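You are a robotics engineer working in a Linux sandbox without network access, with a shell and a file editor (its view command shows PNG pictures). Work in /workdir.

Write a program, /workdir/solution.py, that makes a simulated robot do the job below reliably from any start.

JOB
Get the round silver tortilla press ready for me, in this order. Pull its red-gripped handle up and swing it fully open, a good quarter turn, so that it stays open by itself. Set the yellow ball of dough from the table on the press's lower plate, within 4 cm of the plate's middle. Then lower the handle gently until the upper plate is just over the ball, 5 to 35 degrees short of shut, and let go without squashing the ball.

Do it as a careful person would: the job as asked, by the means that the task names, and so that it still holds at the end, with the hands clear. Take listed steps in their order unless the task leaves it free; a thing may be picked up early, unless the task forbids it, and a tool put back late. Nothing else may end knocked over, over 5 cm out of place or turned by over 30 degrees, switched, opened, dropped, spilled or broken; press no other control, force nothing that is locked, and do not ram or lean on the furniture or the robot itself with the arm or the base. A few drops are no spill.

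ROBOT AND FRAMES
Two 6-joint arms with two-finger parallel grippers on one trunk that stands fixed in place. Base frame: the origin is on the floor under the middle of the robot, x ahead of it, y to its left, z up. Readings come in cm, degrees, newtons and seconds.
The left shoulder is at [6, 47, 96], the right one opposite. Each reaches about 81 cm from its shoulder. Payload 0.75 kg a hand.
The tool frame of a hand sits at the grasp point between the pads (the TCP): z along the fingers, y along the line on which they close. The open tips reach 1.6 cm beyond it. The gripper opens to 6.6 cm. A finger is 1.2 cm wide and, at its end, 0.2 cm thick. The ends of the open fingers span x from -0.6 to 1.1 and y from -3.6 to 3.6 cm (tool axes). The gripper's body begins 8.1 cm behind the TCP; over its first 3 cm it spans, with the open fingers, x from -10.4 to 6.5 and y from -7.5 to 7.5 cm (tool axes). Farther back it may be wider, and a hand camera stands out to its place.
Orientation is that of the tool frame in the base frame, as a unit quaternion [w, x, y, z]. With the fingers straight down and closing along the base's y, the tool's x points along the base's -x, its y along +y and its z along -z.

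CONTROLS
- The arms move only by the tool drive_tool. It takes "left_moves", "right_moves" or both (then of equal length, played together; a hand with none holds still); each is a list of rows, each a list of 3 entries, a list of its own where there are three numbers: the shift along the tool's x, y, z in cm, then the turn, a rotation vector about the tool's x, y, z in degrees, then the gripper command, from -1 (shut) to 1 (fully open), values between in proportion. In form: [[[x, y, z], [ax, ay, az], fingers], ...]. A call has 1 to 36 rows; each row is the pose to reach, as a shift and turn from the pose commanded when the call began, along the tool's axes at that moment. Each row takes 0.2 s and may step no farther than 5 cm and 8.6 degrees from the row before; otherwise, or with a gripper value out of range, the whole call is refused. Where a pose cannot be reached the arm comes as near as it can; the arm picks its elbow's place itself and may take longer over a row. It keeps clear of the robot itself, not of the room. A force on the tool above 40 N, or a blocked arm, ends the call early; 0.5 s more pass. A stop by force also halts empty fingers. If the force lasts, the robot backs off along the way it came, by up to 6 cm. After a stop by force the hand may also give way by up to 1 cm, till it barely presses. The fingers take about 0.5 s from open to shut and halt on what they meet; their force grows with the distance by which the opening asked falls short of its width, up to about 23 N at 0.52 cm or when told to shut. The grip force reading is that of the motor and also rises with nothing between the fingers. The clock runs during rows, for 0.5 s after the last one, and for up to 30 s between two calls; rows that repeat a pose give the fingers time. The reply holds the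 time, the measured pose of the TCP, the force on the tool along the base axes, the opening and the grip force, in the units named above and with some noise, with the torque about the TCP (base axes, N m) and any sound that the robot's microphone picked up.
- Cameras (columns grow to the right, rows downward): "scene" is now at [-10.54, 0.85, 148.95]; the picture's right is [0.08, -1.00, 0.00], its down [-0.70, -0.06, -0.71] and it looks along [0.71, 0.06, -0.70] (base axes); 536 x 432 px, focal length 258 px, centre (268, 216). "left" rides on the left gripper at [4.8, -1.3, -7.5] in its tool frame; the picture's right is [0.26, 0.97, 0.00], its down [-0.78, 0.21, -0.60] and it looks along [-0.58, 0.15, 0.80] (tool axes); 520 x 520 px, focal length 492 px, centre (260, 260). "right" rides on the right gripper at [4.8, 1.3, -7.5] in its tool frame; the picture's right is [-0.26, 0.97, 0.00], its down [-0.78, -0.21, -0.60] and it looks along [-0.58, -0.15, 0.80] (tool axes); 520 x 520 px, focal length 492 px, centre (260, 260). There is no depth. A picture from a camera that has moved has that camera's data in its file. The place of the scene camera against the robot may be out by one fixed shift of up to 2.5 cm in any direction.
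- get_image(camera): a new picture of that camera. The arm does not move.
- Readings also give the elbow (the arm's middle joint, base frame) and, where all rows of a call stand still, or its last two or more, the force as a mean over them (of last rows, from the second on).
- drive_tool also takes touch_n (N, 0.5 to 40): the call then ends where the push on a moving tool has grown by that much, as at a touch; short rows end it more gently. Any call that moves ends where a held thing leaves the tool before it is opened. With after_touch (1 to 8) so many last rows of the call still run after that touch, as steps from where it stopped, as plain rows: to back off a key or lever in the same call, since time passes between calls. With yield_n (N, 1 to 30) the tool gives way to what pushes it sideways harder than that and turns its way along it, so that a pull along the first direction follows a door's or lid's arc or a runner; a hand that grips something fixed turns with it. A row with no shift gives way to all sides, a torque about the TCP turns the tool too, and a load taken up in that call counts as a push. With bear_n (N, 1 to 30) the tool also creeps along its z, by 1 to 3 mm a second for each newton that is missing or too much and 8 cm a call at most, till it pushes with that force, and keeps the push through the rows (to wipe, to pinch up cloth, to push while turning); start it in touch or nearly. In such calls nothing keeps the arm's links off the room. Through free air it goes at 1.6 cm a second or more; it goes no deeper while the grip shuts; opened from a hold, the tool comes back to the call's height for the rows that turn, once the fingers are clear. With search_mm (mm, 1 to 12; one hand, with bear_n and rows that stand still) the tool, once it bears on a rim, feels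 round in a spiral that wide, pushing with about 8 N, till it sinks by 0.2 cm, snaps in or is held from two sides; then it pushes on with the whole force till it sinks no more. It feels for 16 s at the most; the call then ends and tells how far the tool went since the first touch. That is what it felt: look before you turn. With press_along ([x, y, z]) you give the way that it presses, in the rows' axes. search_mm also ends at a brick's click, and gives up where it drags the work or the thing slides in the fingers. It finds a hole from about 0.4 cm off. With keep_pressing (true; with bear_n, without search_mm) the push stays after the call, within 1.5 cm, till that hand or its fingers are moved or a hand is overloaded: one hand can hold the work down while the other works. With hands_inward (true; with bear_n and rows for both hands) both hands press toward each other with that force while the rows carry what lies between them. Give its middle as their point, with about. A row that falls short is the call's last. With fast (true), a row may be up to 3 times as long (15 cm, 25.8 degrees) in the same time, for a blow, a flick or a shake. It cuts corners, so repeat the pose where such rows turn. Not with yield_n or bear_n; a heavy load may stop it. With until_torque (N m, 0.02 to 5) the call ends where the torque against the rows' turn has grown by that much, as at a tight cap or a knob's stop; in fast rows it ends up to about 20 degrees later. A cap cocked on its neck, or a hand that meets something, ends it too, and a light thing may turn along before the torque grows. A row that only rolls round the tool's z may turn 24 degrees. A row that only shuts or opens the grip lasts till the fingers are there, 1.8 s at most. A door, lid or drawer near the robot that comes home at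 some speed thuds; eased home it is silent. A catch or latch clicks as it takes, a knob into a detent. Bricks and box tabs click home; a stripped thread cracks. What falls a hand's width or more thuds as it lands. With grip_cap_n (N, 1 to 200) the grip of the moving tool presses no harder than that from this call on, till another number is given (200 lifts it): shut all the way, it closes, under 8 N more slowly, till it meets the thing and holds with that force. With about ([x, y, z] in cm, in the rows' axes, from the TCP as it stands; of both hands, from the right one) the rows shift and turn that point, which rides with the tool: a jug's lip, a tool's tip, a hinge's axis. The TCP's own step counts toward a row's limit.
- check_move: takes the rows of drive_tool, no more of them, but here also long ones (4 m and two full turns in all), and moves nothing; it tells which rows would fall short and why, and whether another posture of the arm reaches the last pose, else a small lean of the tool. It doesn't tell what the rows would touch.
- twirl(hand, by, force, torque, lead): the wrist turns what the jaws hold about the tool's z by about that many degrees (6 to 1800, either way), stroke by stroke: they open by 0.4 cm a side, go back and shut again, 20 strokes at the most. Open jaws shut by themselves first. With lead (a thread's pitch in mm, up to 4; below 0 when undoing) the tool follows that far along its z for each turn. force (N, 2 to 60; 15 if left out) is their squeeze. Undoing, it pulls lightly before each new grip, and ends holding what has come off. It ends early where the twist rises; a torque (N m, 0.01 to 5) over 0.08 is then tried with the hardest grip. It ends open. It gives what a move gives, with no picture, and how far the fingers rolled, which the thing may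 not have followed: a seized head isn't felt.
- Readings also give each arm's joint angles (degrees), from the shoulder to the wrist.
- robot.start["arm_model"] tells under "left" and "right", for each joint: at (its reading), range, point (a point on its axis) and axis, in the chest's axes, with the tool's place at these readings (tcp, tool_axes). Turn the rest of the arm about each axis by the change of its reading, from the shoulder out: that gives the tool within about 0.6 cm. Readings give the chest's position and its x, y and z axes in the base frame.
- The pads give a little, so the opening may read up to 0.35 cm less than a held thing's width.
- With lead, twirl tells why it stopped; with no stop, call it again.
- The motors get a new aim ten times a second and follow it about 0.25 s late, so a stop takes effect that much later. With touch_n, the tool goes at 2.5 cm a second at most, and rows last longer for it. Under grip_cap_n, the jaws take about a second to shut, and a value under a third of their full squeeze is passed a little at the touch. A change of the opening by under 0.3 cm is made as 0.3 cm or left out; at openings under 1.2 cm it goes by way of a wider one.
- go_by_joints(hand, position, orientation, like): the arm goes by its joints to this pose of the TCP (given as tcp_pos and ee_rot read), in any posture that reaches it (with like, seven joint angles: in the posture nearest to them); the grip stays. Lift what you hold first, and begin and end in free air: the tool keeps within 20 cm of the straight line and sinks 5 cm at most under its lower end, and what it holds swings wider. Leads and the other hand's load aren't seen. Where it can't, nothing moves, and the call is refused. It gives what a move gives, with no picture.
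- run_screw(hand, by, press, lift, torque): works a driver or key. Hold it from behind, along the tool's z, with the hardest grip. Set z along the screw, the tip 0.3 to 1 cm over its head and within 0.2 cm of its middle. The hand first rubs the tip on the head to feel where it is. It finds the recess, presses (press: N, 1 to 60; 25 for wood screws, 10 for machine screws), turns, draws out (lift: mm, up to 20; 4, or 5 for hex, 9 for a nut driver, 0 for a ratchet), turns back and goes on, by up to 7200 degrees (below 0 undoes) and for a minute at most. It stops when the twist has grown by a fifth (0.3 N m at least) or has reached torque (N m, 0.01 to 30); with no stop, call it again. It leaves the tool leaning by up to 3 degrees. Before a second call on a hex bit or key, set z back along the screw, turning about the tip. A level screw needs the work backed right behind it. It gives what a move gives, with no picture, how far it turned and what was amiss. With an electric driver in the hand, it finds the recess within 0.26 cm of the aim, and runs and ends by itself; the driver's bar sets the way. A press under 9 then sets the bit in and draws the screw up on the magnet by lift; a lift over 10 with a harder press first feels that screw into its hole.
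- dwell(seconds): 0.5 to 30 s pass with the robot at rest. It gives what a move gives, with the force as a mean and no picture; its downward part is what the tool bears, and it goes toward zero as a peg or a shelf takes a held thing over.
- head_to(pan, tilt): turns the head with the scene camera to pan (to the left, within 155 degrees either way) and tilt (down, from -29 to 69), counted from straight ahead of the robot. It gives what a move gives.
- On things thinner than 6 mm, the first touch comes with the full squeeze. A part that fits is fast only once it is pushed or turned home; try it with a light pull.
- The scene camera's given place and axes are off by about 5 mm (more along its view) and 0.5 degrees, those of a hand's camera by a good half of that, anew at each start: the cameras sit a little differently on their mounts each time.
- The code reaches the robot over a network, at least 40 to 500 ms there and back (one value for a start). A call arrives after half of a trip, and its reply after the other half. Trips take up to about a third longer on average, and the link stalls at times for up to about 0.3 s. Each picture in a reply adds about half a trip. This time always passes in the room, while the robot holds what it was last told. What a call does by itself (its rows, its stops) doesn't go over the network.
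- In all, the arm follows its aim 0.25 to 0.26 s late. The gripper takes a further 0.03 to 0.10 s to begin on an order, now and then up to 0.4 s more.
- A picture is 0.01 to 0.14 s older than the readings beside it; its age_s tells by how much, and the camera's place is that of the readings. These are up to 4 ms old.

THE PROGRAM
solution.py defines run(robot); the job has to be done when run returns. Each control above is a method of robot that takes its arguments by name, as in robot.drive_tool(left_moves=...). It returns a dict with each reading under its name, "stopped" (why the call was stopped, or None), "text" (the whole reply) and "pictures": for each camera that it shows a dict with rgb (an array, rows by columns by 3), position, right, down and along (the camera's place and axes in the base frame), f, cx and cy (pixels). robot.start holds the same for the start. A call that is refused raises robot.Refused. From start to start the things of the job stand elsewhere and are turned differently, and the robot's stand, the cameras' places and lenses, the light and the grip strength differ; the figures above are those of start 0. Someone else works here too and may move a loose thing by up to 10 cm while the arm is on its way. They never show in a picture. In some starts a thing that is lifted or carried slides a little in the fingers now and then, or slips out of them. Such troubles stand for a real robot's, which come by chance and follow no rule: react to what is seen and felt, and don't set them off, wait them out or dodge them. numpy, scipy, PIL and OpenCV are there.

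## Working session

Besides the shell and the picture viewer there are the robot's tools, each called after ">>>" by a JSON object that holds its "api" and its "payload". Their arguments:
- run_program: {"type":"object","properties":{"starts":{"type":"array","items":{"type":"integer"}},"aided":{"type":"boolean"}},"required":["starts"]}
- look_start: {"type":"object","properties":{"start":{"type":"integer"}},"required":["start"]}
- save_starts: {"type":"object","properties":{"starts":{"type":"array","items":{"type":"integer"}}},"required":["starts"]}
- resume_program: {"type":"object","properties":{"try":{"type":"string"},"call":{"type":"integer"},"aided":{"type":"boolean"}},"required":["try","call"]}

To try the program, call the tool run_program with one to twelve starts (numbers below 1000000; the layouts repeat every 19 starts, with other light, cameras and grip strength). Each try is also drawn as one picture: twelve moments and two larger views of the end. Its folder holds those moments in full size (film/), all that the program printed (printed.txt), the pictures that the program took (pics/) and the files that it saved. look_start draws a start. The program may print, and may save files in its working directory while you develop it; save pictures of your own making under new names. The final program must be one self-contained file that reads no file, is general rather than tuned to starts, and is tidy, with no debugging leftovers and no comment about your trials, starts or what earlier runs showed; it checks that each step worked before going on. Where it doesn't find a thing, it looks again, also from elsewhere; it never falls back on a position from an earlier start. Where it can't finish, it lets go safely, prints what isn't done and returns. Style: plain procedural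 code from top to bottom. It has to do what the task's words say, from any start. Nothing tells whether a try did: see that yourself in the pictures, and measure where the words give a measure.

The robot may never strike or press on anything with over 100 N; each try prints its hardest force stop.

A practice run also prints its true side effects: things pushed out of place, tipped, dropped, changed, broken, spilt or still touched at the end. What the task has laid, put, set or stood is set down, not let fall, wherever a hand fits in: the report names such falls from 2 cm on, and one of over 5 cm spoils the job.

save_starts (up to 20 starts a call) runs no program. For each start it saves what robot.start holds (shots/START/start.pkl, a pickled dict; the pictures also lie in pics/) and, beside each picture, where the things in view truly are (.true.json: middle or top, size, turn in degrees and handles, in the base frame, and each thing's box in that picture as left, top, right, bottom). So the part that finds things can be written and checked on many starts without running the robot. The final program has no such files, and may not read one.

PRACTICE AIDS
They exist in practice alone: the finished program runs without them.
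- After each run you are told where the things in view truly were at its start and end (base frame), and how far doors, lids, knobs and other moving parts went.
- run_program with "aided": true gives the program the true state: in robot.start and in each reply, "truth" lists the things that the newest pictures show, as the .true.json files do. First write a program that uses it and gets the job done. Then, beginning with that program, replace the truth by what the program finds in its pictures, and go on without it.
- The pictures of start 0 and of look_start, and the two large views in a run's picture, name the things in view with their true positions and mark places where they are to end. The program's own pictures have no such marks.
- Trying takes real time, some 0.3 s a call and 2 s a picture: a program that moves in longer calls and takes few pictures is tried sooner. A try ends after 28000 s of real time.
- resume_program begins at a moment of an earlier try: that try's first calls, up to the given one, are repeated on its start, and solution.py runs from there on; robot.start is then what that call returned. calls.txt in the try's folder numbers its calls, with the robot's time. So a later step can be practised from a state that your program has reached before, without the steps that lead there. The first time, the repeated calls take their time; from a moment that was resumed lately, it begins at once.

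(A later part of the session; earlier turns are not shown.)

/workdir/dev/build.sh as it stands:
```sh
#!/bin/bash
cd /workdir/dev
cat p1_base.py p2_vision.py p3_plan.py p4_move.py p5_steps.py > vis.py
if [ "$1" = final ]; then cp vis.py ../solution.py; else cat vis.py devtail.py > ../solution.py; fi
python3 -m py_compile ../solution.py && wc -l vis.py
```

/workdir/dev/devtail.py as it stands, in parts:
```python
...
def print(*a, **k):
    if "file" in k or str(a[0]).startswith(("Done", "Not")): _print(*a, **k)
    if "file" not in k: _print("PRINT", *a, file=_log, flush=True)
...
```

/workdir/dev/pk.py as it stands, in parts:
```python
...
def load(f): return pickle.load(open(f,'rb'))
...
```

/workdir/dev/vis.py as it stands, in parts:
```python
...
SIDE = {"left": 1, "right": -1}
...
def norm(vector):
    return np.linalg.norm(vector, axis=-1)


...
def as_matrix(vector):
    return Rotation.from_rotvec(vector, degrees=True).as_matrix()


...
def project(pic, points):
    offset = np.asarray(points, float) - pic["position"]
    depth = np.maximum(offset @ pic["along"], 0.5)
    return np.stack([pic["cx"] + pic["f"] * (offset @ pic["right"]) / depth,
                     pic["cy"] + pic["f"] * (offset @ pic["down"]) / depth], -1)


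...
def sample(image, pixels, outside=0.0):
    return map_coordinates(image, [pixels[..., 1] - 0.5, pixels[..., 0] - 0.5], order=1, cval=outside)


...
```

```bash
cd /workdir/dev; cat p5_steps.py devtail.py lg.sh pk.py fingers.py
```

```text
# ---------------------------------------------------------------- the handle

def choose_stroke(rig, ends, least_swing):
    """Hand, hold and end angle for the first of these ends that a hand can reach, or None."""
    for end in ends:
        plans = {hand: plan_stroke(hand, press_for(rig, hand), end, least_swing) for hand in SIDE}
        hand = max(plans, key=lambda hand: plans[hand][1])
        if plans[hand][1] > -9:
            return hand, plans[hand][0], end
    return None


def sight_grip(rig, ends, least_swing):
    """Bring a hand before the grip and find the grip with its camera, till plan and view agree."""
    for tries in range(5):
        stroke = choose_stroke(rig, ends, least_swing)
        hand, hold, _ = stroke or choose_stroke(rig, [rig.press.angle], 30) or (None, None, None)
        if hand is None:
            break
        park(rig, "left" if hand == "right" else "right")
        press = press_for(rig, hand)
        (pos,), (rot,) = on_grip(press, hold, press.angle)
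        middle = see_grip(rig, hand, press, 3.0) if travel(rig, hand, pos - rot @ GRIP_LOOKS[0], rot, press) else None
        if middle is None:
            return None
        correction = middle - grip_middle(press)
        rig.sighted.add(hand)
        for arm in {hand} | set(SIDE) - rig.sighted:
            rig.shift[arm] = rig.shift[hand] + correction if arm == hand else middle - grip_middle(rig.press)
        if stroke and (norm(correction) < 1.2 or tries > 2):
            return stroke
    raise NotDone("neither hand can move the handle that far")


def take_grip(rig, hand, hold):
    """Shut a hand round the grip that it has sighted.

    Gives the press as the hand finds it from close by, or None with the hand open and drawn back.
    """
    press = press_for(rig, hand)
    (pos,), (rot,) = on_grip(press, hold, press.angle)
    middle = see_grip(rig, hand, press, 1.0) if settle(rig, hand, pos - rot @ GRIP_LOOKS[1], rot, 0.5) else None
    if middle is not None:
        rig.shift[hand] = middle - grip_middle(rig.press)
        press = press_for(rig, hand)
        (pos,), (rot,) = on_grip(press, hold, press.angle)
        if settle(rig, hand, pos, rot):
            see_grip(rig, hand, press, 1.0)
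            set_jaws(rig, hand, [0.5, 0.1, -0.2, -1, -1, -1], grip_cap_n=200)
            if holds_grip(rig, hand):
                return press
    let_go(rig, hand)
    return None


def holds_grip(rig, hand):
    return 1.5 < opening(rig, hand) < 3.2


def let_go(rig, hand, distance=RETREAT):
    """Take the strain off the arm, open the fingers and draw them back."""
    pos, rot = tool_pose(rig, hand)
    drive(rig, hand, *line(rig.aim[hand], (pos + SAG, rot), 0.5))
    set_jaws(rig, hand, np.r_[np.linspace(2 * opening(rig, hand) / JAW_SPAN - 1, 1, 5).clip(-1, 1)[1:], 1, 1])
    picture(rig, hand)
    back_off(rig, hand, distance)


def swing(rig, hand, press, hold, start, end, pace):
    """Move the held lever along its arc by so many degrees a row. Tells whether that went well."""
    angles = np.linspace(start, end, int(abs(end - start) / pace) + 2)
    pos, rot = on_grip(press, hold, angles)
    fade = np.clip(1 - abs(angles - start) / 30, 0, 1)[:, None]
    pos = pos + SAG + fade * (rig.aim[hand][0] - pos[0] - SAG)
    rot = as_matrix(fade * as_vector(rig.aim[hand][1] @ rot[0].T)) @ rot
    return drive(rig, hand, pos[1:], rot[1:]) and holds_grip(rig, hand)


def raise_lever(rig, hand, press, hold, end):
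    """Swing the held lever up to this angle, the last part by what the scene camera shows."""
    angle = max(end - 7, press.angle)
    if not swing(rig, hand, press, hold, press.angle, angle, 2.5):
        return
    for _ in range(4):
        seen = find_press(picture(rig, "scene"), rig.press)
        rig.press = seen or rig.press
        missing = end - 1 - (seen.angle if seen else angle)
        if missing < 1 or angle > end + 5:
            return
        angle += min(missing, 5)
        if not swing(rig, hand, press, hold, angle - min(missing, 5), angle, 1.0):
            return


def open_press(rig):
    for _ in range(8):
        survey(rig)
        if rig.press.angle > FULLY_OPEN - 5:
            return
        stroke = sight_grip(rig, [end for end in (FULLY_OPEN, STAYS_UP) if end > rig.press.angle + 4], 30)
        press = stroke and take_grip(rig, *stroke[:2])
        if press:
            hand, hold, end = stroke
            raise_lever(rig, hand, press, hold, end)
            let_go(rig, hand)
    raise NotDone("the press didn't stay open")


def rest_lever(rig, hand, press, hold):
    """Lower the held lever, at last lying on the lower finger only, till the ball bears it."""
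    if not swing(rig, hand, press, hold, press.angle, 44, 2.0):
        return False
    pos, rot = tool_pose(rig, hand)
    angle = lever_angle(press, hold, pos)
    press = moved(press, pos - on_grip(press, hold, angle)[0][0])
    up, width = np.sign(rot[2, 1]), opening(rig, hand)
    play = (JAW_SPAN - 2 * GRIP_RADIUS) / 2
    shares = np.r_[0, 0, 0, np.linspace(0, 1, 10)]
    angles, jaws = angle - 6 * shares, np.where(shares > 0, 2 * (width + shares * (JAW_SPAN - width)) / JAW_SPAN - 1, -1)
    deeper = 0.0
    while True:
        pos, rot = on_grip(press, hold, angles)
        drive(rig, hand, pos + SAG + (up * play * shares)[:, None] * rot[:, :, 1] + deeper * rot[:, :, 2], rot, jaws)
        press.angle = angles[-1]
        pos, rot = tool_pose(rig, hand)
        middle = see_grip(rig, hand, press, 1.0)
        if middle is not None:
            axis = grip_axes(press, press.angle)[:, 1]
            _, across, ahead = (middle + axis * ((pos - middle) @ axis) - pos) @ rot
            print("ride", round(press.angle, 1), round(up * across + play, 2), round(ahead, 2))
            if up * across + play > 1.0 and press.angle < 36:
                return True
            deeper += np.clip(0.7 * (ahead + GRIP_DEPTH), -0.6, 0.6)
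        if press.angle < 5:
            return True
        angles, shares, jaws = press.angle - np.linspace(0, 3, 6)[1:], np.ones(5), 1.0


def lever_angle(press, hold, pos):
    angles = np.arange(-10, 120, 0.25)
    return angles[np.argmin(norm(on_grip(press, hold, angles)[0] - pos))]


def lower_lever(rig):
    for _ in range(6):
        survey(rig)
        if rig.press.angle < 35:
            return
        stroke = sight_grip(rig, [17], 45)
        press = stroke and take_grip(rig, *stroke[:2])
        if press:
            hand, hold, end = stroke
            rest_lever(rig, hand, press, hold)
            back_off(rig, hand)
            rig.press.angle = 20.0
    raise NotDone("the handle isn't lowered")


# ---------------------------------------------------------------- the ball

def take_ball(rig, press, ball, rot):
    """Close the right hand softly on the ball. Gives where it lies in the tool frame, or None."""
    lift = np.array([0, 0, BALL_LIFT])
    if not travel(rig, "right", ball + lift - rot @ BALL_LOOKS[0], rot, press):
        return None
    for doubt, offset in zip((5.0, 2.0, 1.0), [*BALL_LOOKS[1:], np.zeros(3)]):
        found = see_ball(rig, ball, doubt)
        if found is None or not settle(rig, "right", found + lift - rot @ offset, rot, 0.2):
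            back_off(rig, "right", 4)
            return None
        ball = found
    set_jaws(rig, "right", [-1] * 10, grip_cap_n=BALL_SQUEEZE)
    held = ball_in_hand(rig)
    if held is None:
        let_go(rig, "right")
    return held


def ball_in_hand(rig):
    """Where the held ball lies in the tool frame, or None if the fingers are empty."""
    pos, rot = tool_pose(rig, "right")
    if not 3.0 < opening(rig, "right") < 5.6:
        return None
    found = see_ball(rig, pos + rot @ [0, 0, BALL_LIFT], 1.0)
    return np.array([0, 0, BALL_LIFT]) if found is None else (found - pos) @ rot


def move_ball(rig, press, ball, place, rot):
    """Pick the ball up and set it down with its middle at this place."""
    held = take_ball(rig, press, ball, rot)
    if held is None:
        return
    start, axes = tool_pose(rig, "right")
    miss = start + axes @ held - ball
    print("miss", miss.round(2))
    if norm(miss[:2]) < 4.5:
        place = place + miss * [0.6, 0.6, 0]
    place = place + [0, 0, 0.7 * miss[2]]
    _, way, axes = plan_carry(press, start, rot, place + [0, 0, BALL_LIFT])
    if way is not None:
        corners = [rig.aim["right"], *zip(way + SAG, axes)]
        parts = [line(a, b, 0.1, 0.3) for a, b in zip(corners, corners[1:])]
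        carried = drive(rig, "right", *spaced(*map(np.concatenate, zip(*parts)), 1.8))
        held = ball_in_hand(rig)
        if carried and held is not None:
            pos = place - axes[-1] @ held
            settle(rig, "right", pos + [0, 0, 1.5], axes[-1], 0.4)
            settle(rig, "right", pos + [0, 0, 0.3], axes[-1], 0.2, 0.3)
            picture(rig, "right")
    set_jaws(rig, "right", [0.6, 0.8, 1, 1, 1])
    back_off(rig, "right")


def load_press(rig):
    for _ in range(8):
        ball = survey(rig, with_ball=True) + rig.shift["right"]
        press = press_for(rig, "right")
        if norm(to_press(press, ball)[:2]) < 2.8:
            return
        place = from_press(press, [0, 0, PLATE_Z + BALL_HALF_HEIGHT])
        rot, merit = plan_pick(press, ball, place)
        print("merit", round(merit, 1))
        if merit < 2.0:
            clearing = from_press(press, [np.clip(to_press(press, ball)[0], -3, 3), PIVOT[1] - 21, BALL_HALF_HEIGHT])
            other, other_merit = plan_pick(press, ball, clearing)
            if other_merit > merit + 1 and norm(clearing - ball) > 5:
                place, rot = clearing, other
        if rot is None:
            raise NotDone("the ball is out of reach")
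        move_ball(rig, press, ball, place, rot)
    raise NotDone("the ball isn't on the plate")


def run(robot):
    rig = SimpleNamespace(robot=robot, reading=robot.start, aim={}, jaws=dict.fromkeys(SIDE, 1.0),
                          view=None, press=None, shift=dict.fromkeys(SIDE, np.zeros(3)), sighted=set())
    for hand in SIDE:
        rig.aim[hand] = tool_pose(rig, hand)
    try:
        open_press(rig)
        load_press(rig)
        lower_lever(rig)
        print("Done: the ball is on the plate and the handle is lowered onto it.")
    except (NotDone, robot.Refused) as problem:
        print("Not done:", problem)


# ---- development logging
import functools, json as _json, pickle as _pickle
_log = open("log.txt", "w")
_truth = {}
def _w(*a):
    print(*a, file=_log, flush=True)
def _f(x):
    if isinstance(x, np.ndarray): return str(np.round(x, 2).tolist()) if x.size <= 4 else f"<{x.shape}>"
    if isinstance(x, SimpleNamespace):
        return f"P({_f(x.origin)} yaw {x.yaw:.1f} ang {x.angle:.1f} {np.round(getattr(x,'match',()),2)})" if hasattr(x, "origin") else ""
    if isinstance(x, dict): return ""
    if isinstance(x, (tuple, list)): return "(" + " ".join(_f(v) for v in x) + ")"
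    if isinstance(x, float): return f"{x:.2f}"
    return str(x)
class _Proxy:
    def __init__(s, r): s._r = r; s.start = r.start; s.Refused = r.Refused; s.n = 0
    def __getattr__(s, k):
        f = getattr(s._r, k)
        def g(**kw):
            s.n += 1
            r = f(**kw)
            if k == "get_image":
                T = {t["name"]: t for t in r.get("truth", [])}; _truth.update(T)
                L, B, P = T.get("tortilla press lever"), T.get("masa ball"), T.get("tortilla press plate")
                _w(f"   #{s.n} pic {kw['camera']}", "| TRUE lever", L and (L["now"], L["pivot"], L["handles"][0]), "plate", P and P.get("top"), "ball", B and (B["centre"], B["size"], B["tilt"]))
            elif k == "drive_tool":
                h = "left" if "left_moves" in kw else "right"
                ex = [l for l in r["text"].split("\n") if not l.startswith(("left_", "right_", "chest", "head pan", "t:", "left joints", "right joints"))]
                _w(f"   #{s.n} t={r['t']} {h} n={len(kw[h+'_moves'])} p={r[h+'_tcp_pos']} F={r[h+'_ft_force']} w={r[h+'_gripper_width']} g={r[h+'_grasp_force']} q={r[h+'_joint angles']}", r["stopped"] or "", ex or "")
            else: _w(f"   #{s.n}", k, kw)
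            return r
        return g
def _trace(name):
    f = globals()[name]
    def g(*a, **k):
        r = f(*a, **k)
        _w(name, _f([v for v in a if not isinstance(v, dict)]), "->", _f(r))
        return r
    globals()[name] = g
def _keep(name):
    f = globals()[name]
    def g(*a, **k):
        r = f(*a, **k)
        _pickle.dump((name, a, r, dict(_truth)), open(f"{name}_{_proxy.n:03d}.pkl", "wb"))
        return r
    globals()[name] = g
for _n in ("find_press", "find_ball", "locate_grip", "locate_ball"): _keep(_n)
for _n in ("find_press", "find_ball", "see_grip", "see_ball", "settle", "travel", "choose_stroke", "plan_pick", "take_grip", "take_ball", "ball_in_hand", "swing", "rest_lever"): _trace(_n)
_run, _print = run, print
def print(*a, **k):
    if "file" in k or str(a[0]).startswith(("Done", "Not")): _print(*a, **k)
    if "file" not in k: _print("PRINT", *a, file=_log, flush=True)
def run(robot):
    global _proxy
    _proxy = _Proxy(robot)
    _run(_proxy)
#!/bin/bash
# compact log: lg.sh RUN [from] [to]
sed 's/ q=\[[^]]*\] */ /; s/<(3, 3)>//; s/P([^)]*)) ->/) ->/; s/ plate \[[^]]*\]//; s/, \[4.7, 4.7, 3.2\]//; s/TRUE lever/L/' /workdir/runs/$1/log.txt | sed 's/^\(see_grip\|take_ball\|swing\|plan_pick\|rest_lever\) (\(.*\)P([^)]*)/\1 (\2/' | sed -n "${2:-1},${3:-9999}p" | cut -c1-${4:-230}
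import sys,pickle,glob,cv2,numpy as np
import vis
from vis import *
def load(f): return pickle.load(open(f,'rb'))
def draw(f,redo=False,k=None):
    name,a,r,T=load(f);pic=a[0]
    if redo: r=getattr(vis,name)(*a)
    im=np.ascontiguousarray(pic['rgb']).copy()
    if name=='locate_ball' and r is not None:
        barrel = np.vstack([ring(radius, z) for radius, z in BALL_RINGS])
        cv2.polylines(im,[cv2.convexHull(np.round((project(pic,r+barrel)-.5)*16).astype(np.int32))],True,(0,255,0),1,cv2.LINE_AA,4)
    if name=='locate_grip' and r is not None:
        octagon = ring(GRIP_RADIUS, 0, 8) @ turn("z", 22.5)
        corners = np.vstack([octagon[:, [0, 2, 1]] + [0, end * GRIP_LENGTH / 2, 0] for end in (-1, 1)])
        cv2.polylines(im,[cv2.convexHull(np.round((project(pic,r[0]+corners@r[1].T)-.5)*16).astype(np.int32))],True,(0,255,0),1,cv2.LINE_AA,4)
    if name=='find_ball' and r is not None: cv2.circle(im,tuple(project(pic,r).astype(int)),12,(0,255,0),1)
    if name=='find_press' and r is not None:
        fx,m=press_edges()
        for u in project(pic,from_press(r,np.vstack([fx[:,0],swung(m[:,0],r.angle)]))): im[int(np.clip(u[1],0,431)),int(np.clip(u[0],0,535))]=(0,255,0)
    if name.startswith('find'):
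        u=project(pic,[42,-10,80]).astype(int);x0=int(np.clip(u[0]-110,0,316));y0=int(np.clip(u[1]-120,0,212))
        im=cv2.resize(im[y0:y0+220,x0:x0+220],(520,520),interpolation=cv2.INTER_CUBIC)
    cv2.putText(im,f.split('/')[-2][4:]+' '+f[-7:-4]+(' NONE' if r is None else ''),(5,510),0,.7,(0,255,255),2)
    return im
def sheet(files,cols=4,size=390,redo=False,out='/tmp/m.png'):
    ims=[cv2.resize(draw(f,redo),(size,size),interpolation=cv2.INTER_AREA) for f in files]
    while len(ims)%cols: ims.append(ims[0]*0)
    cv2.imwrite(out,np.vstack([np.hstack(ims[i:i+cols]) for i in range(0,len(ims),cols)])[:,:,::-1])
if __name__=='__main__':
    redo='-r' in sys.argv;A=[x for x in sys.argv[1:] if x!='-r']
    sheet(A[2:],int(A[0]),int(A[1]),redo)
import pickle,glob,cv2,numpy as np
from vis import *
from scipy.optimize import minimize
np.set_printoptions(suppress=True,linewidth=200)
data=[]
for d in sorted(glob.glob('../shots/*')):
    s=pickle.load(open(d+'/start.pkl','rb'))
    for h in SIDE:
        p=s['pictures'][h];w,x,y,z=s[h+'_ee_rot'];R=Rotation.from_quat([x,y,z,w]).as_matrix();P=np.array(s[h+'_tcp_pos'])
        q=dict(p);q['position']=(np.array(p['position'])-P)@R
        for k in('right','down','along'): q[k]=np.array(p[k])@R
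        g=np.log(cv2.GaussianBlur(p['rgb'].astype(np.float32).max(2),(0,0),1.2)+10)
        data.append((h,q,g,s[h+'_gripper_width']))
def ray(q,u): return q['along']+(u[0]-260)/492*q['right']+(u[1]-260)/492*q['down']
q=[d[1] for d in data if d[0]=='right'][0];print(q['position'],q['along'])
for u,y in [((97,196),-3.3),((117,232),-3.3),((68,520),-3.3),((413,116),3.3),((416,165),3.3),((520,350),3.3)]:
    r=ray(q,u);print(u,q['position']+r*(y-q['position'][1])/r[1])
for u in [(0,255),(520,122)]:
    r=ray(q,u);print(u,[ (q['position']+r*(z-q['position'][2])/r[2]).round(2) for z in (0,-1,-2)])
def pts(m,h,w):
    out=[]
    for s in(-1,1):
        near=s==-SIDE[h]
        c=np.array([[m[0],m[1],-1.0] if near else [m[2],m[3],-1.0],[m[4],m[5],m[8]],[m[6],0,m[8]],[m[7],0,-2.0]])
        c[:,1]=s*(c[:,1]+w/2);out.append(c)
    return out
def score(m,dat,T,gap=2.5):
    h,q,g,w=dat;tot=0
    for s,c in zip((-1,1),pts(m,h,w)):
        for a,b,n in zip(c[:-1],c[1:],(10,6,12)):
            P=a+np.linspace(.08,.92,n)[:,None]*(b-a)
            u=project(q,P[None]-T[:,None]);e=u[:,-1]-u[:,0];e/=norm(e)[:,None];nn=s*np.c_[-e[:,1],e[:,0]][:,None]
            tot=tot+np.clip(np.nan_to_num(sample(g,u+gap*nn,np.nan)-sample(g,u-gap*nn,np.nan)),-1,1.0).sum(1)
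    return tot/56
def fit(m,dat):
    rng=np.random.default_rng(0);G=np.array(list(itertools.product(*[np.arange(-.6,.61,.1)]*3)))
    b=G[np.argmax(score(m,dat,G,5))]
    for sp in (.08,.05,.03,.015,.008):
        T=b+np.vstack([[0,0,0],rng.normal(size=(150,3))*sp]);s=score(m,dat,T,2.5 if sp>.04 else 1.2);b=T[s.argmax()]
    return b,s.max()
m=np.array([-1.0,1.2,-1,1.2,-.6,.1,.6,1.6,1.6])
if __name__=='__main__':
  for it in range(4):
    F=[fit(m,d) for d in data];T=np.array([f[0] for f in F]);print('score',np.sort([f[1] for f in F])[[0,3,39,-1]].round(2),'mean',T.mean(0).round(2),'std',T.std(0).round(2),m.round(2))
    mu=T.mean(0);T[:,[0,2]]-=mu[[0,2]];m=m.copy();m[[0,2,4,6,7]]-=mu[0];m[8]-=mu[2]
    for gap in ((6,2.5) if it<2 else (2.5,1.2)):
        m=minimize(lambda m:-sum(score(m,d,t[None],gap)[0] for d,t in zip(data[::3],T[::3])),m,method='Powell',options=dict(maxiter=2,xtol=.01,direc=np.eye(9)*.05)).x
  print(m.round(2));print(T.round(2)[:10])
  ims=[]
  for d,t in list(zip(data,T))[:4]:
    im=d[1]['rgb'].copy()
    for c in pts(m,d[0],d[3]): cv2.polylines(im,[np.round(project(d[1],c-t)-.5).astype(np.int32)],False,(0,255,0),1)
    ims.append(im[50:400])
  cv2.imwrite('/tmp/m.png',np.vstack([np.hstack(ims[:2]),np.hstack(ims[2:])])[:,:,::-1])
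```

```bash
cd /workdir/dev; ./build.sh >/dev/null; cat > fingers.py <<'EOF'
import pickle,glob,cv2,numpy as np
from vis import *
from scipy.optimize import minimize
np.set_printoptions(suppress=True,linewidth=200)
data=[]
for d in sorted(glob.glob('../shots/*')):
    s=pickle.load(open(d+'/start.pkl','rb'))
    for h in SIDE:
        p=s['pictures'][h];w,x,y,z=s[h+'_ee_rot'];R=Rotation.from_quat([x,y,z,w]).as_matrix();P=np.array(s[h+'_tcp_pos'])
        q=dict(p);q['position']=(np.array(p['position'])-P)@R
        for k in('right','down','along'): q[k]=np.array(p[k])@R
        g=np.log(cv2.GaussianBlur(p['rgb'].astype(np.float32).max(2),(0,0),1.2)+10)
        data.append((h,q,g,s[h+'_gripper_width']))
def pts(m,h,w):
    out=[]
    for s in(-1,1):
        near=s==-SIDE[h]
        c=np.array([[m[0],m[1],-1.0] if near else [m[2],m[3],-1.0],[m[4],m[5],m[8]],[m[6],0,m[8]],[m[9] if near else m[7],0,-2.0]])
        c[:,1]=s*(c[:,1]+w/2);out.append(c)
    return out
def score(m,dat,T,gap=2.5):
    h,q,g,w=dat;tot=0
    for s,c in zip((-1,1),pts(m,h,w)):
        for a,b,n in zip(c[:-1],c[1:],(10,6,12)):
            P=a+np.linspace(.08,.92,n)[:,None]*(b-a)
            u=project(q,P[None]-T[:,None]);e=u[:,-1]-u[:,0];e/=norm(e)[:,None];nn=s*np.c_[-e[:,1],e[:,0]][:,None]
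            tot=tot+np.clip(np.nan_to_num(sample(g,u+gap*nn,np.nan)-sample(g,u-gap*nn,np.nan)),-1,1.0).sum(1)
    return tot/56
def fit(m,dat):
    rng=np.random.default_rng(0);G=np.array(list(itertools.product(*[np.arange(-.6,.61,.1)]*3)))
    b=G[np.argmax(score(m,dat,G,5))]
    for sp in (.08,.05,.03,.015,.008):
        T=b+np.vstack([[0,0,0],rng.normal(size=(150,3))*sp]);s=score(m,dat,T,2.5 if sp>.04 else 1.2);b=T[s.argmax()]
    return b,s.max()
m=np.array([1.41,.83,1.25,.73,.7,.0,-.35,-1.2,1.65,-.46])
if __name__=='__main__':
  print([score(m,d,np.zeros((1,3)),8).round(2) for d in data[:10]])
  for it in range(4):
    F=[fit(m,d) for d in data];T=np.array([f[0] for f in F]);print('score',np.sort([f[1] for f in F])[[0,3,39,-1]].round(2),'mean',T.mean(0).round(2),'std',T.std(0).round(2),m.round(2))
    mu=T.mean(0);T[:,[0,2]]-=mu[[0,2]];m=m.copy();m[[0,2,4,6,7,9]]-=mu[0];m[8]-=mu[2]
    for gap in ((6,2.5) if it<2 else (2.5,1.2)):
        m=minimize(lambda m:-sum(score(m,d,t[None],gap)[0] for d,t in zip(data[::3],T[::3])),m,method='Powell',options=dict(maxiter=2,xtol=.01,direc=np.eye(10)*.05)).x
  print(m.round(2));print(T.round(2)[:10])
  ims=[]
  for d,t in list(zip(data,T))[:4]:
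    im=d[1]['rgb'].copy()
    for c in pts(m,d[0],d[3]): cv2.polylines(im,[np.round(project(d[1],c-t)-.5).astype(np.int32)],False,(0,255,0),1)
    ims.append(im[50:400])
  cv2.imwrite('/tmp/m.png',np.vstack([np.hstack(ims[:2]),np.hstack(ims[2:])])[:,:,::-1])
EOF
time python3 fingers.py
```

```text
[array([0.26], dtype=float32), array([0.24], dtype=float32), array([0.68], dtype=float32), array([0.47], dtype=float32), array([0.28], dtype=float32), array([0.88], dtype=float32), array([0.38], dtype=float32), array([0.06], dtype=float32), array([0.73], dtype=float32), array([0.61], dtype=float32)]
score [0.34 0.42 0.56 0.69] mean [-0.17  0.05  0.05] std [0.21 0.16 0.27] [ 1.41  0.83  1.25  0.73  0.7   0.   -0.35 -1.2   1.65 -0.46]
score [0.49 0.54 0.65 0.77] mean [-0.01  0.04  0.02] std [0.21 0.16 0.28] [ 1.58  0.67  1.49  0.63  0.83  0.04 -0.18 -0.98  1.66 -0.41]
score [0.48 0.55 0.66 0.77] mean [-0.01  0.04  0.02] std [0.21 0.16 0.28] [ 1.64  0.5   1.52  0.5   0.83  0.03 -0.17 -0.97  1.64 -0.46]
score [0.48 0.55 0.67 0.78] mean [-0.    0.04  0.  ] std [0.21 0.16 0.28] [ 1.64  0.5   1.52  0.51  0.84  0.02 -0.17 -0.94  1.63 -0.45]
[ 1.63  0.51  1.51  0.54  0.84  0.02 -0.17 -0.93  1.62 -0.45]
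[[ 0.28  0.32 -0.15]
 [-0.21 -0.05 -0.04]
 [ 0.33  0.12 -0.22]
 [-0.07 -0.1   0.12]
 [-0.25 -0.16  0.16]
 [ 0.26 -0.07 -0.36]
 [-0.08  0.1  -0.04]
 [-0.63 -0.26  0.44]
 [ 0.29 -0.15 -0.57]
 [ 0.04 -0.11 -0.25]]
real	0m31.646s
user	0m31.366s
sys	0m0.231s
```

View /tmp/m.png

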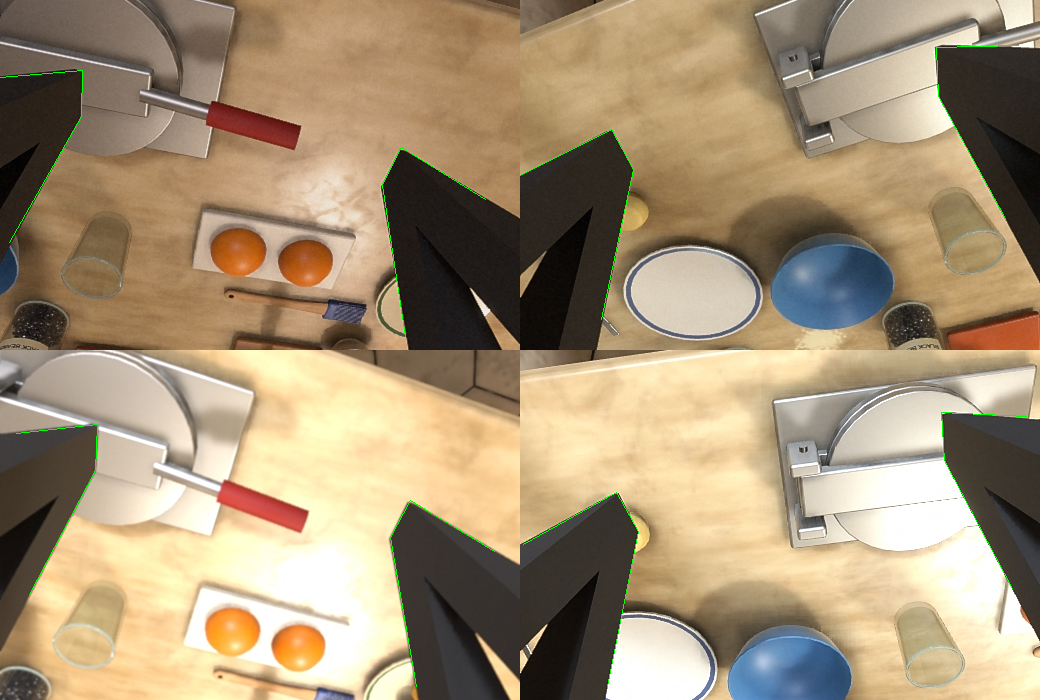

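```bash
cd /workdir/dev; ls ../runs; ls ../runs/*/locate_ball_*.pkl | wc -l; python3 pk.py 6 260 ../runs/011_start{8,18,7,9}/locate_ball_*.pkl
```

```text
002_start0
003_start7
004_start26
004_start45
004_start64
004_start83
005_start7
006_start0
007_start0
009_start0
010_start0
011_start18
011_start19
011_start3
011_start7
011_start8
011_start9
54
```

View /tmp/m.png

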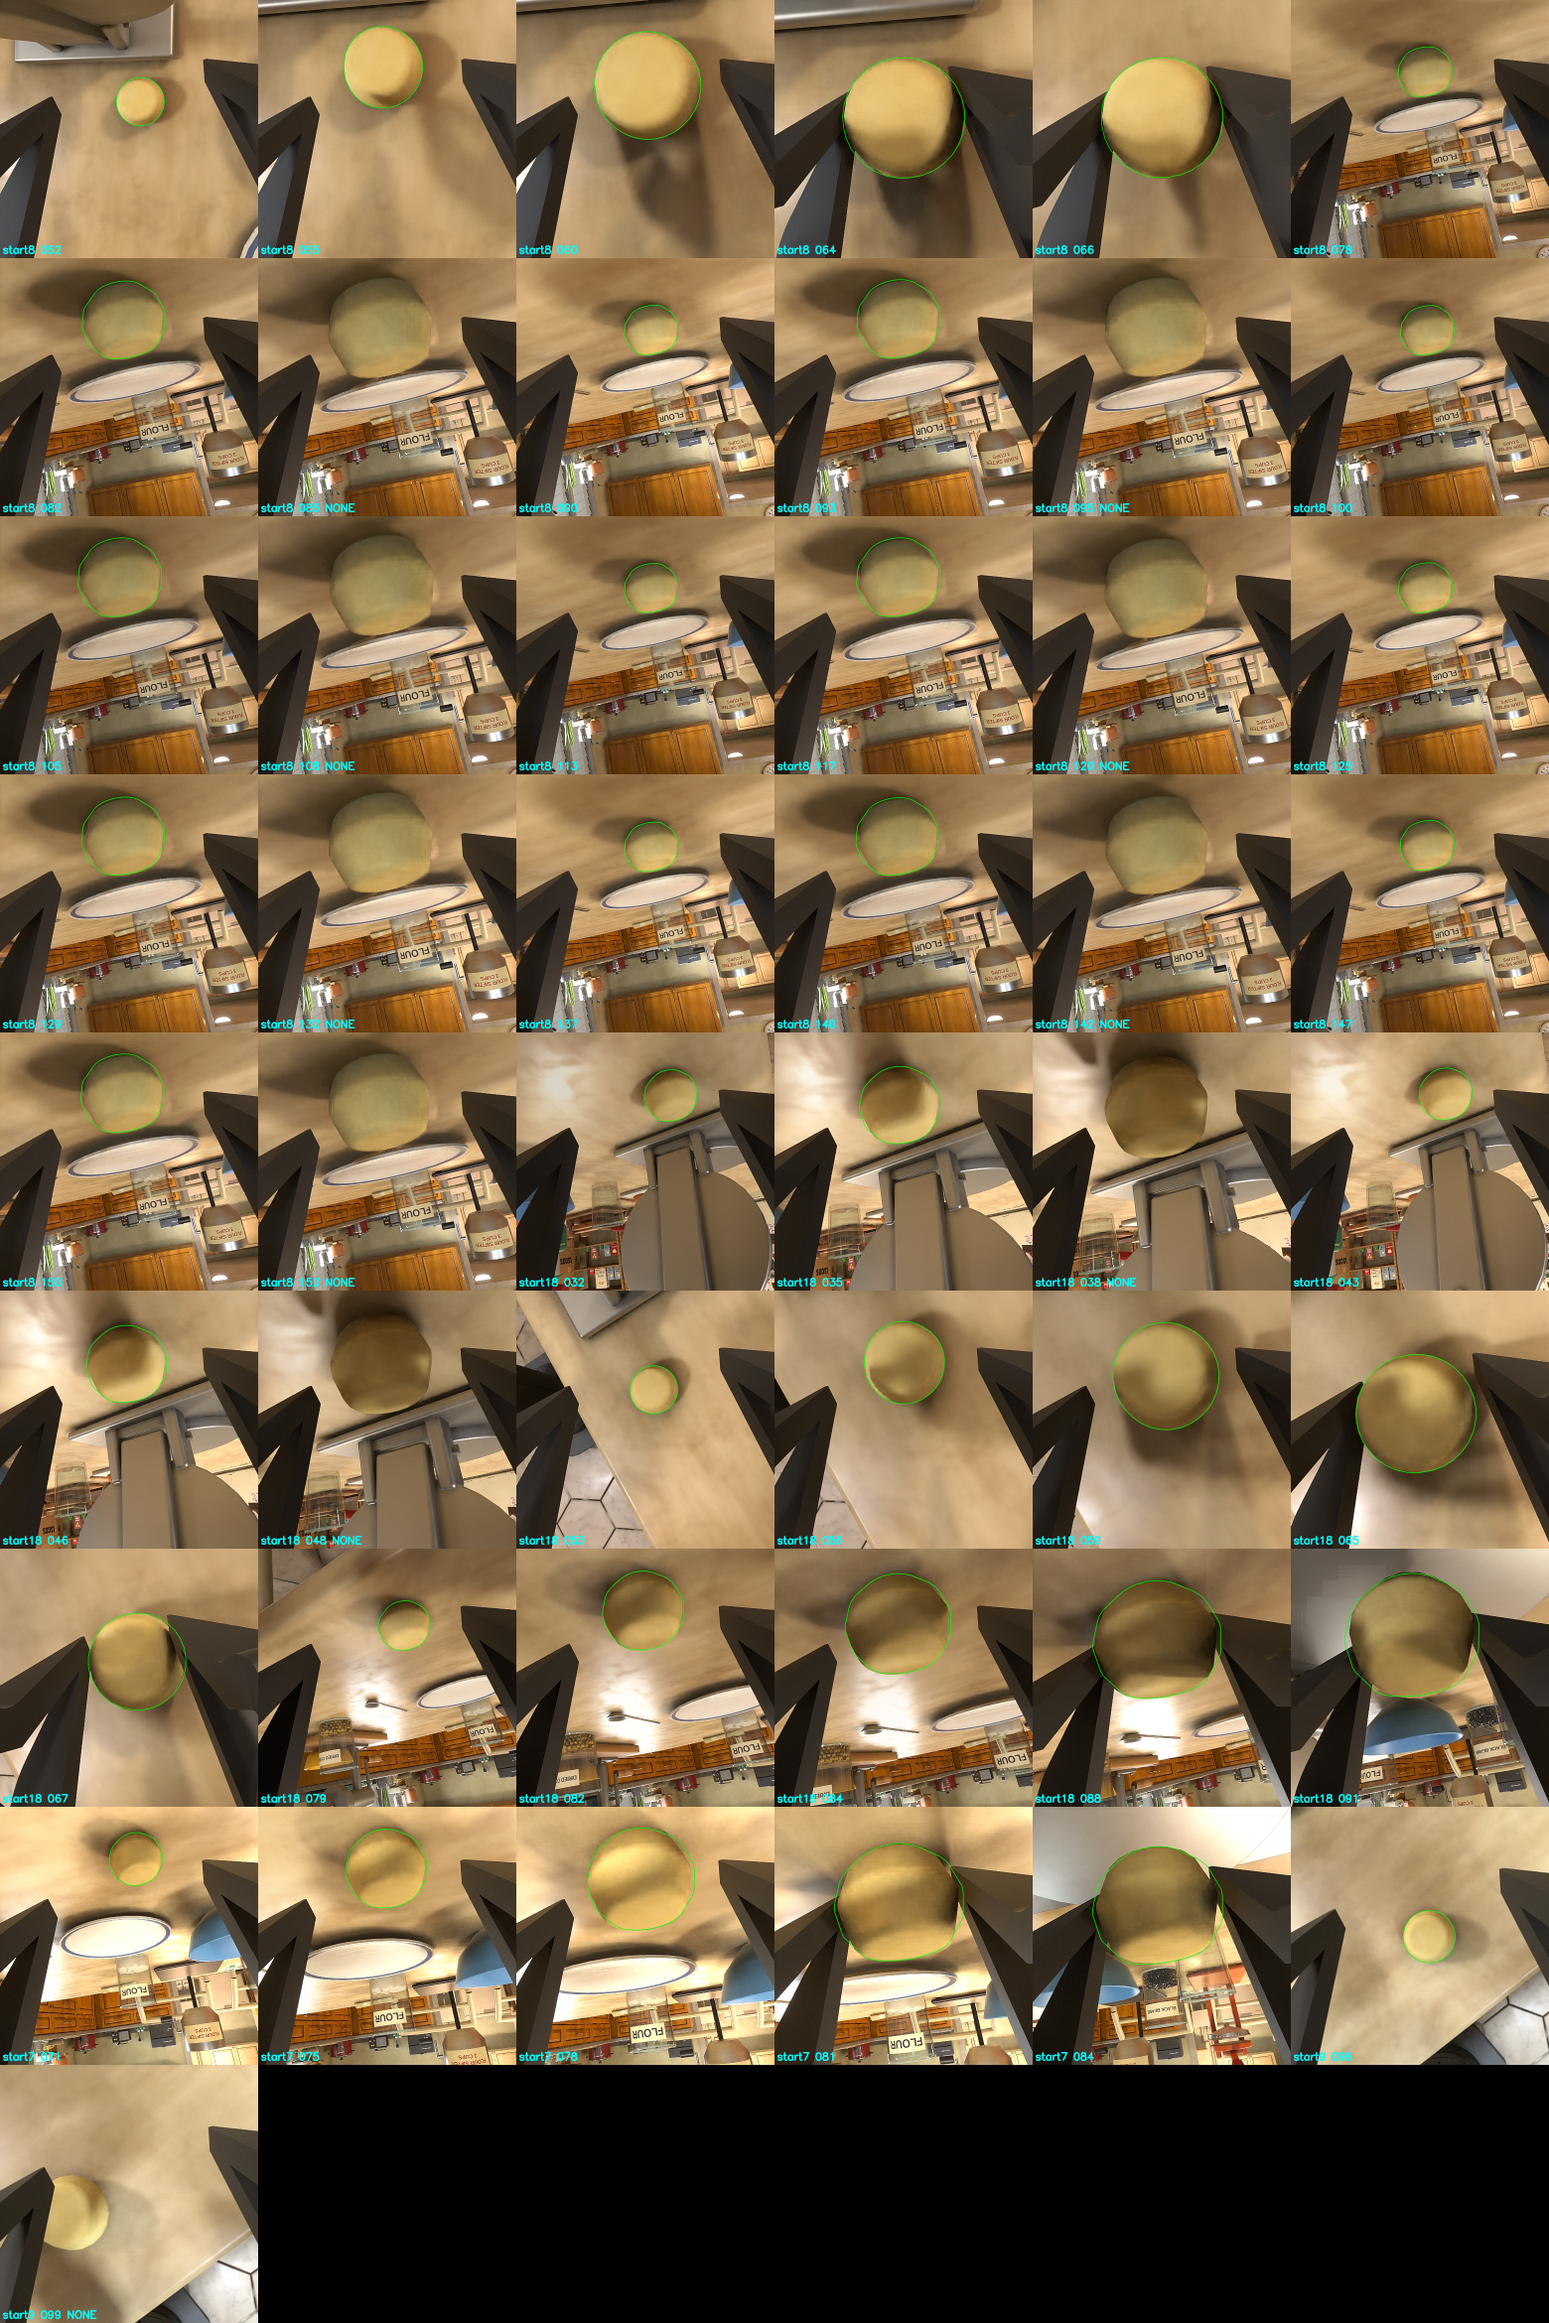

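```bash
cd /workdir/dev; python3 - <<'EOF'
import pickle,cv2,numpy as np,glob,json
ims=[]
for f in ['011_start8/locate_ball_085','011_start18/locate_ball_038','011_start7/locate_ball_084','011_start8/locate_ball_060']:
    n,a,r,T=pickle.load(open('../runs/'+f+'.pkl','rb'))
    im=a[0]['rgb'][0:380,90:470];ims.append(cv2.resize(np.clip((im/255.)**.7*255,0,255).astype(np.uint8),(700,700),interpolation=cv2.INTER_CUBIC))
cv2.imwrite('/tmp/m.png',np.vstack([np.hstack(ims[:2]),np.hstack(ims[2:])])[:,:,::-1])
S=set()
for f in glob.glob('../shots/*/pics/*.true.json'):
    J=json.load(open(f));J=J if isinstance(J,list) else J.get('things',J)
    for t in J:
        if t['name']=='masa ball': S.add(tuple(t['size']))
print(S)
EOF
```

```text
{(4.7, 4.7, 3.2)}
```

View /tmp/m.png

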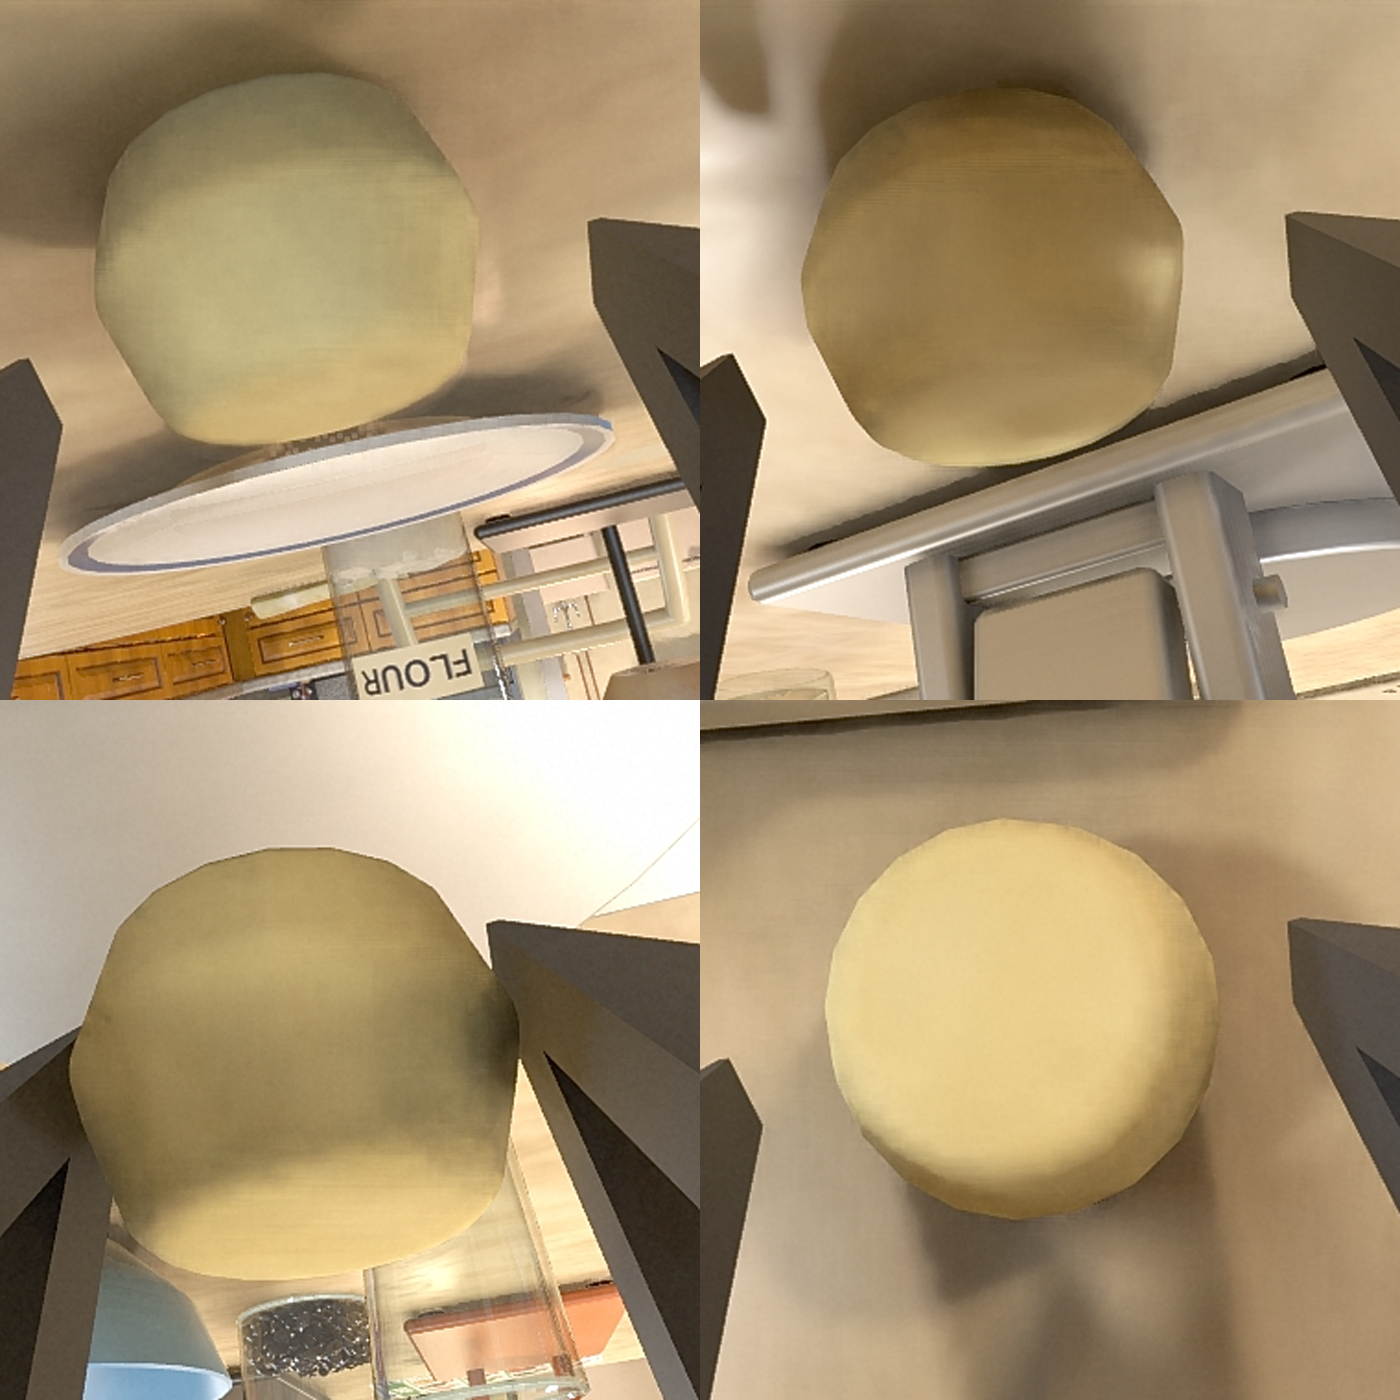

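```bash
cd /workdir/dev; ls ../runs/011_start19/*.pkl; python3 pk.py 4 390 $(ls ../runs/011_start19/find_press_*.pkl | head -8); cat t_scene.py
```

```text
../runs/011_start19/find_press_004.pkl
../runs/011_start19/find_press_006.pkl
../runs/011_start19/find_press_008.pkl
../runs/011_start19/find_press_010.pkl
import glob,json,pickle,time,sys
from vis import *
import vis
for d in sorted(glob.glob('/workdir/shots/*'),key=lambda s:int(s.split('/')[-1])):
    pic=pickle.load(open(d+'/start.pkl','rb'))['pictures']['scene']
    T={t['name']:t for t in json.load(open(d+'/pics/000_scene.true.json'))['things']}
    t=time.time();p=find_press(pic);t1=time.time()
    if p is None: print(d,'NONE');continue
    b=find_ball(pic,p);O=np.array(T['tortilla press lever']['pivot'])-PIVOT
    x, y = np.meshgrid(np.arange(-20, 24, 0.4), np.arange(-56, 40, 0.4))
    pl = p.origin + np.c_[x.ravel(), y.ravel(), np.zeros(x.size)];pl[:,2]=rest_height(p,pl);sc,_=ball_match(pic,pl)
    far=norm(pl-b)>5 if b is not None else sc>-9
    print(d[15:],(p.origin-O)[:2].round(1),'yaw %.1f ang %.1f'%(p.yaw,p.angle),np.round(p.match,2),'ball rel',b is not None and ((b-T['masa ball']['centre'])-(p.origin-O))[:2].round(1),'score %.2f next %.2f'%(sc.max(),sc[far].max()),(pl[far][sc[far].argmax()]-p.origin).round(0),'%.1fs'%(t1-t))
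```

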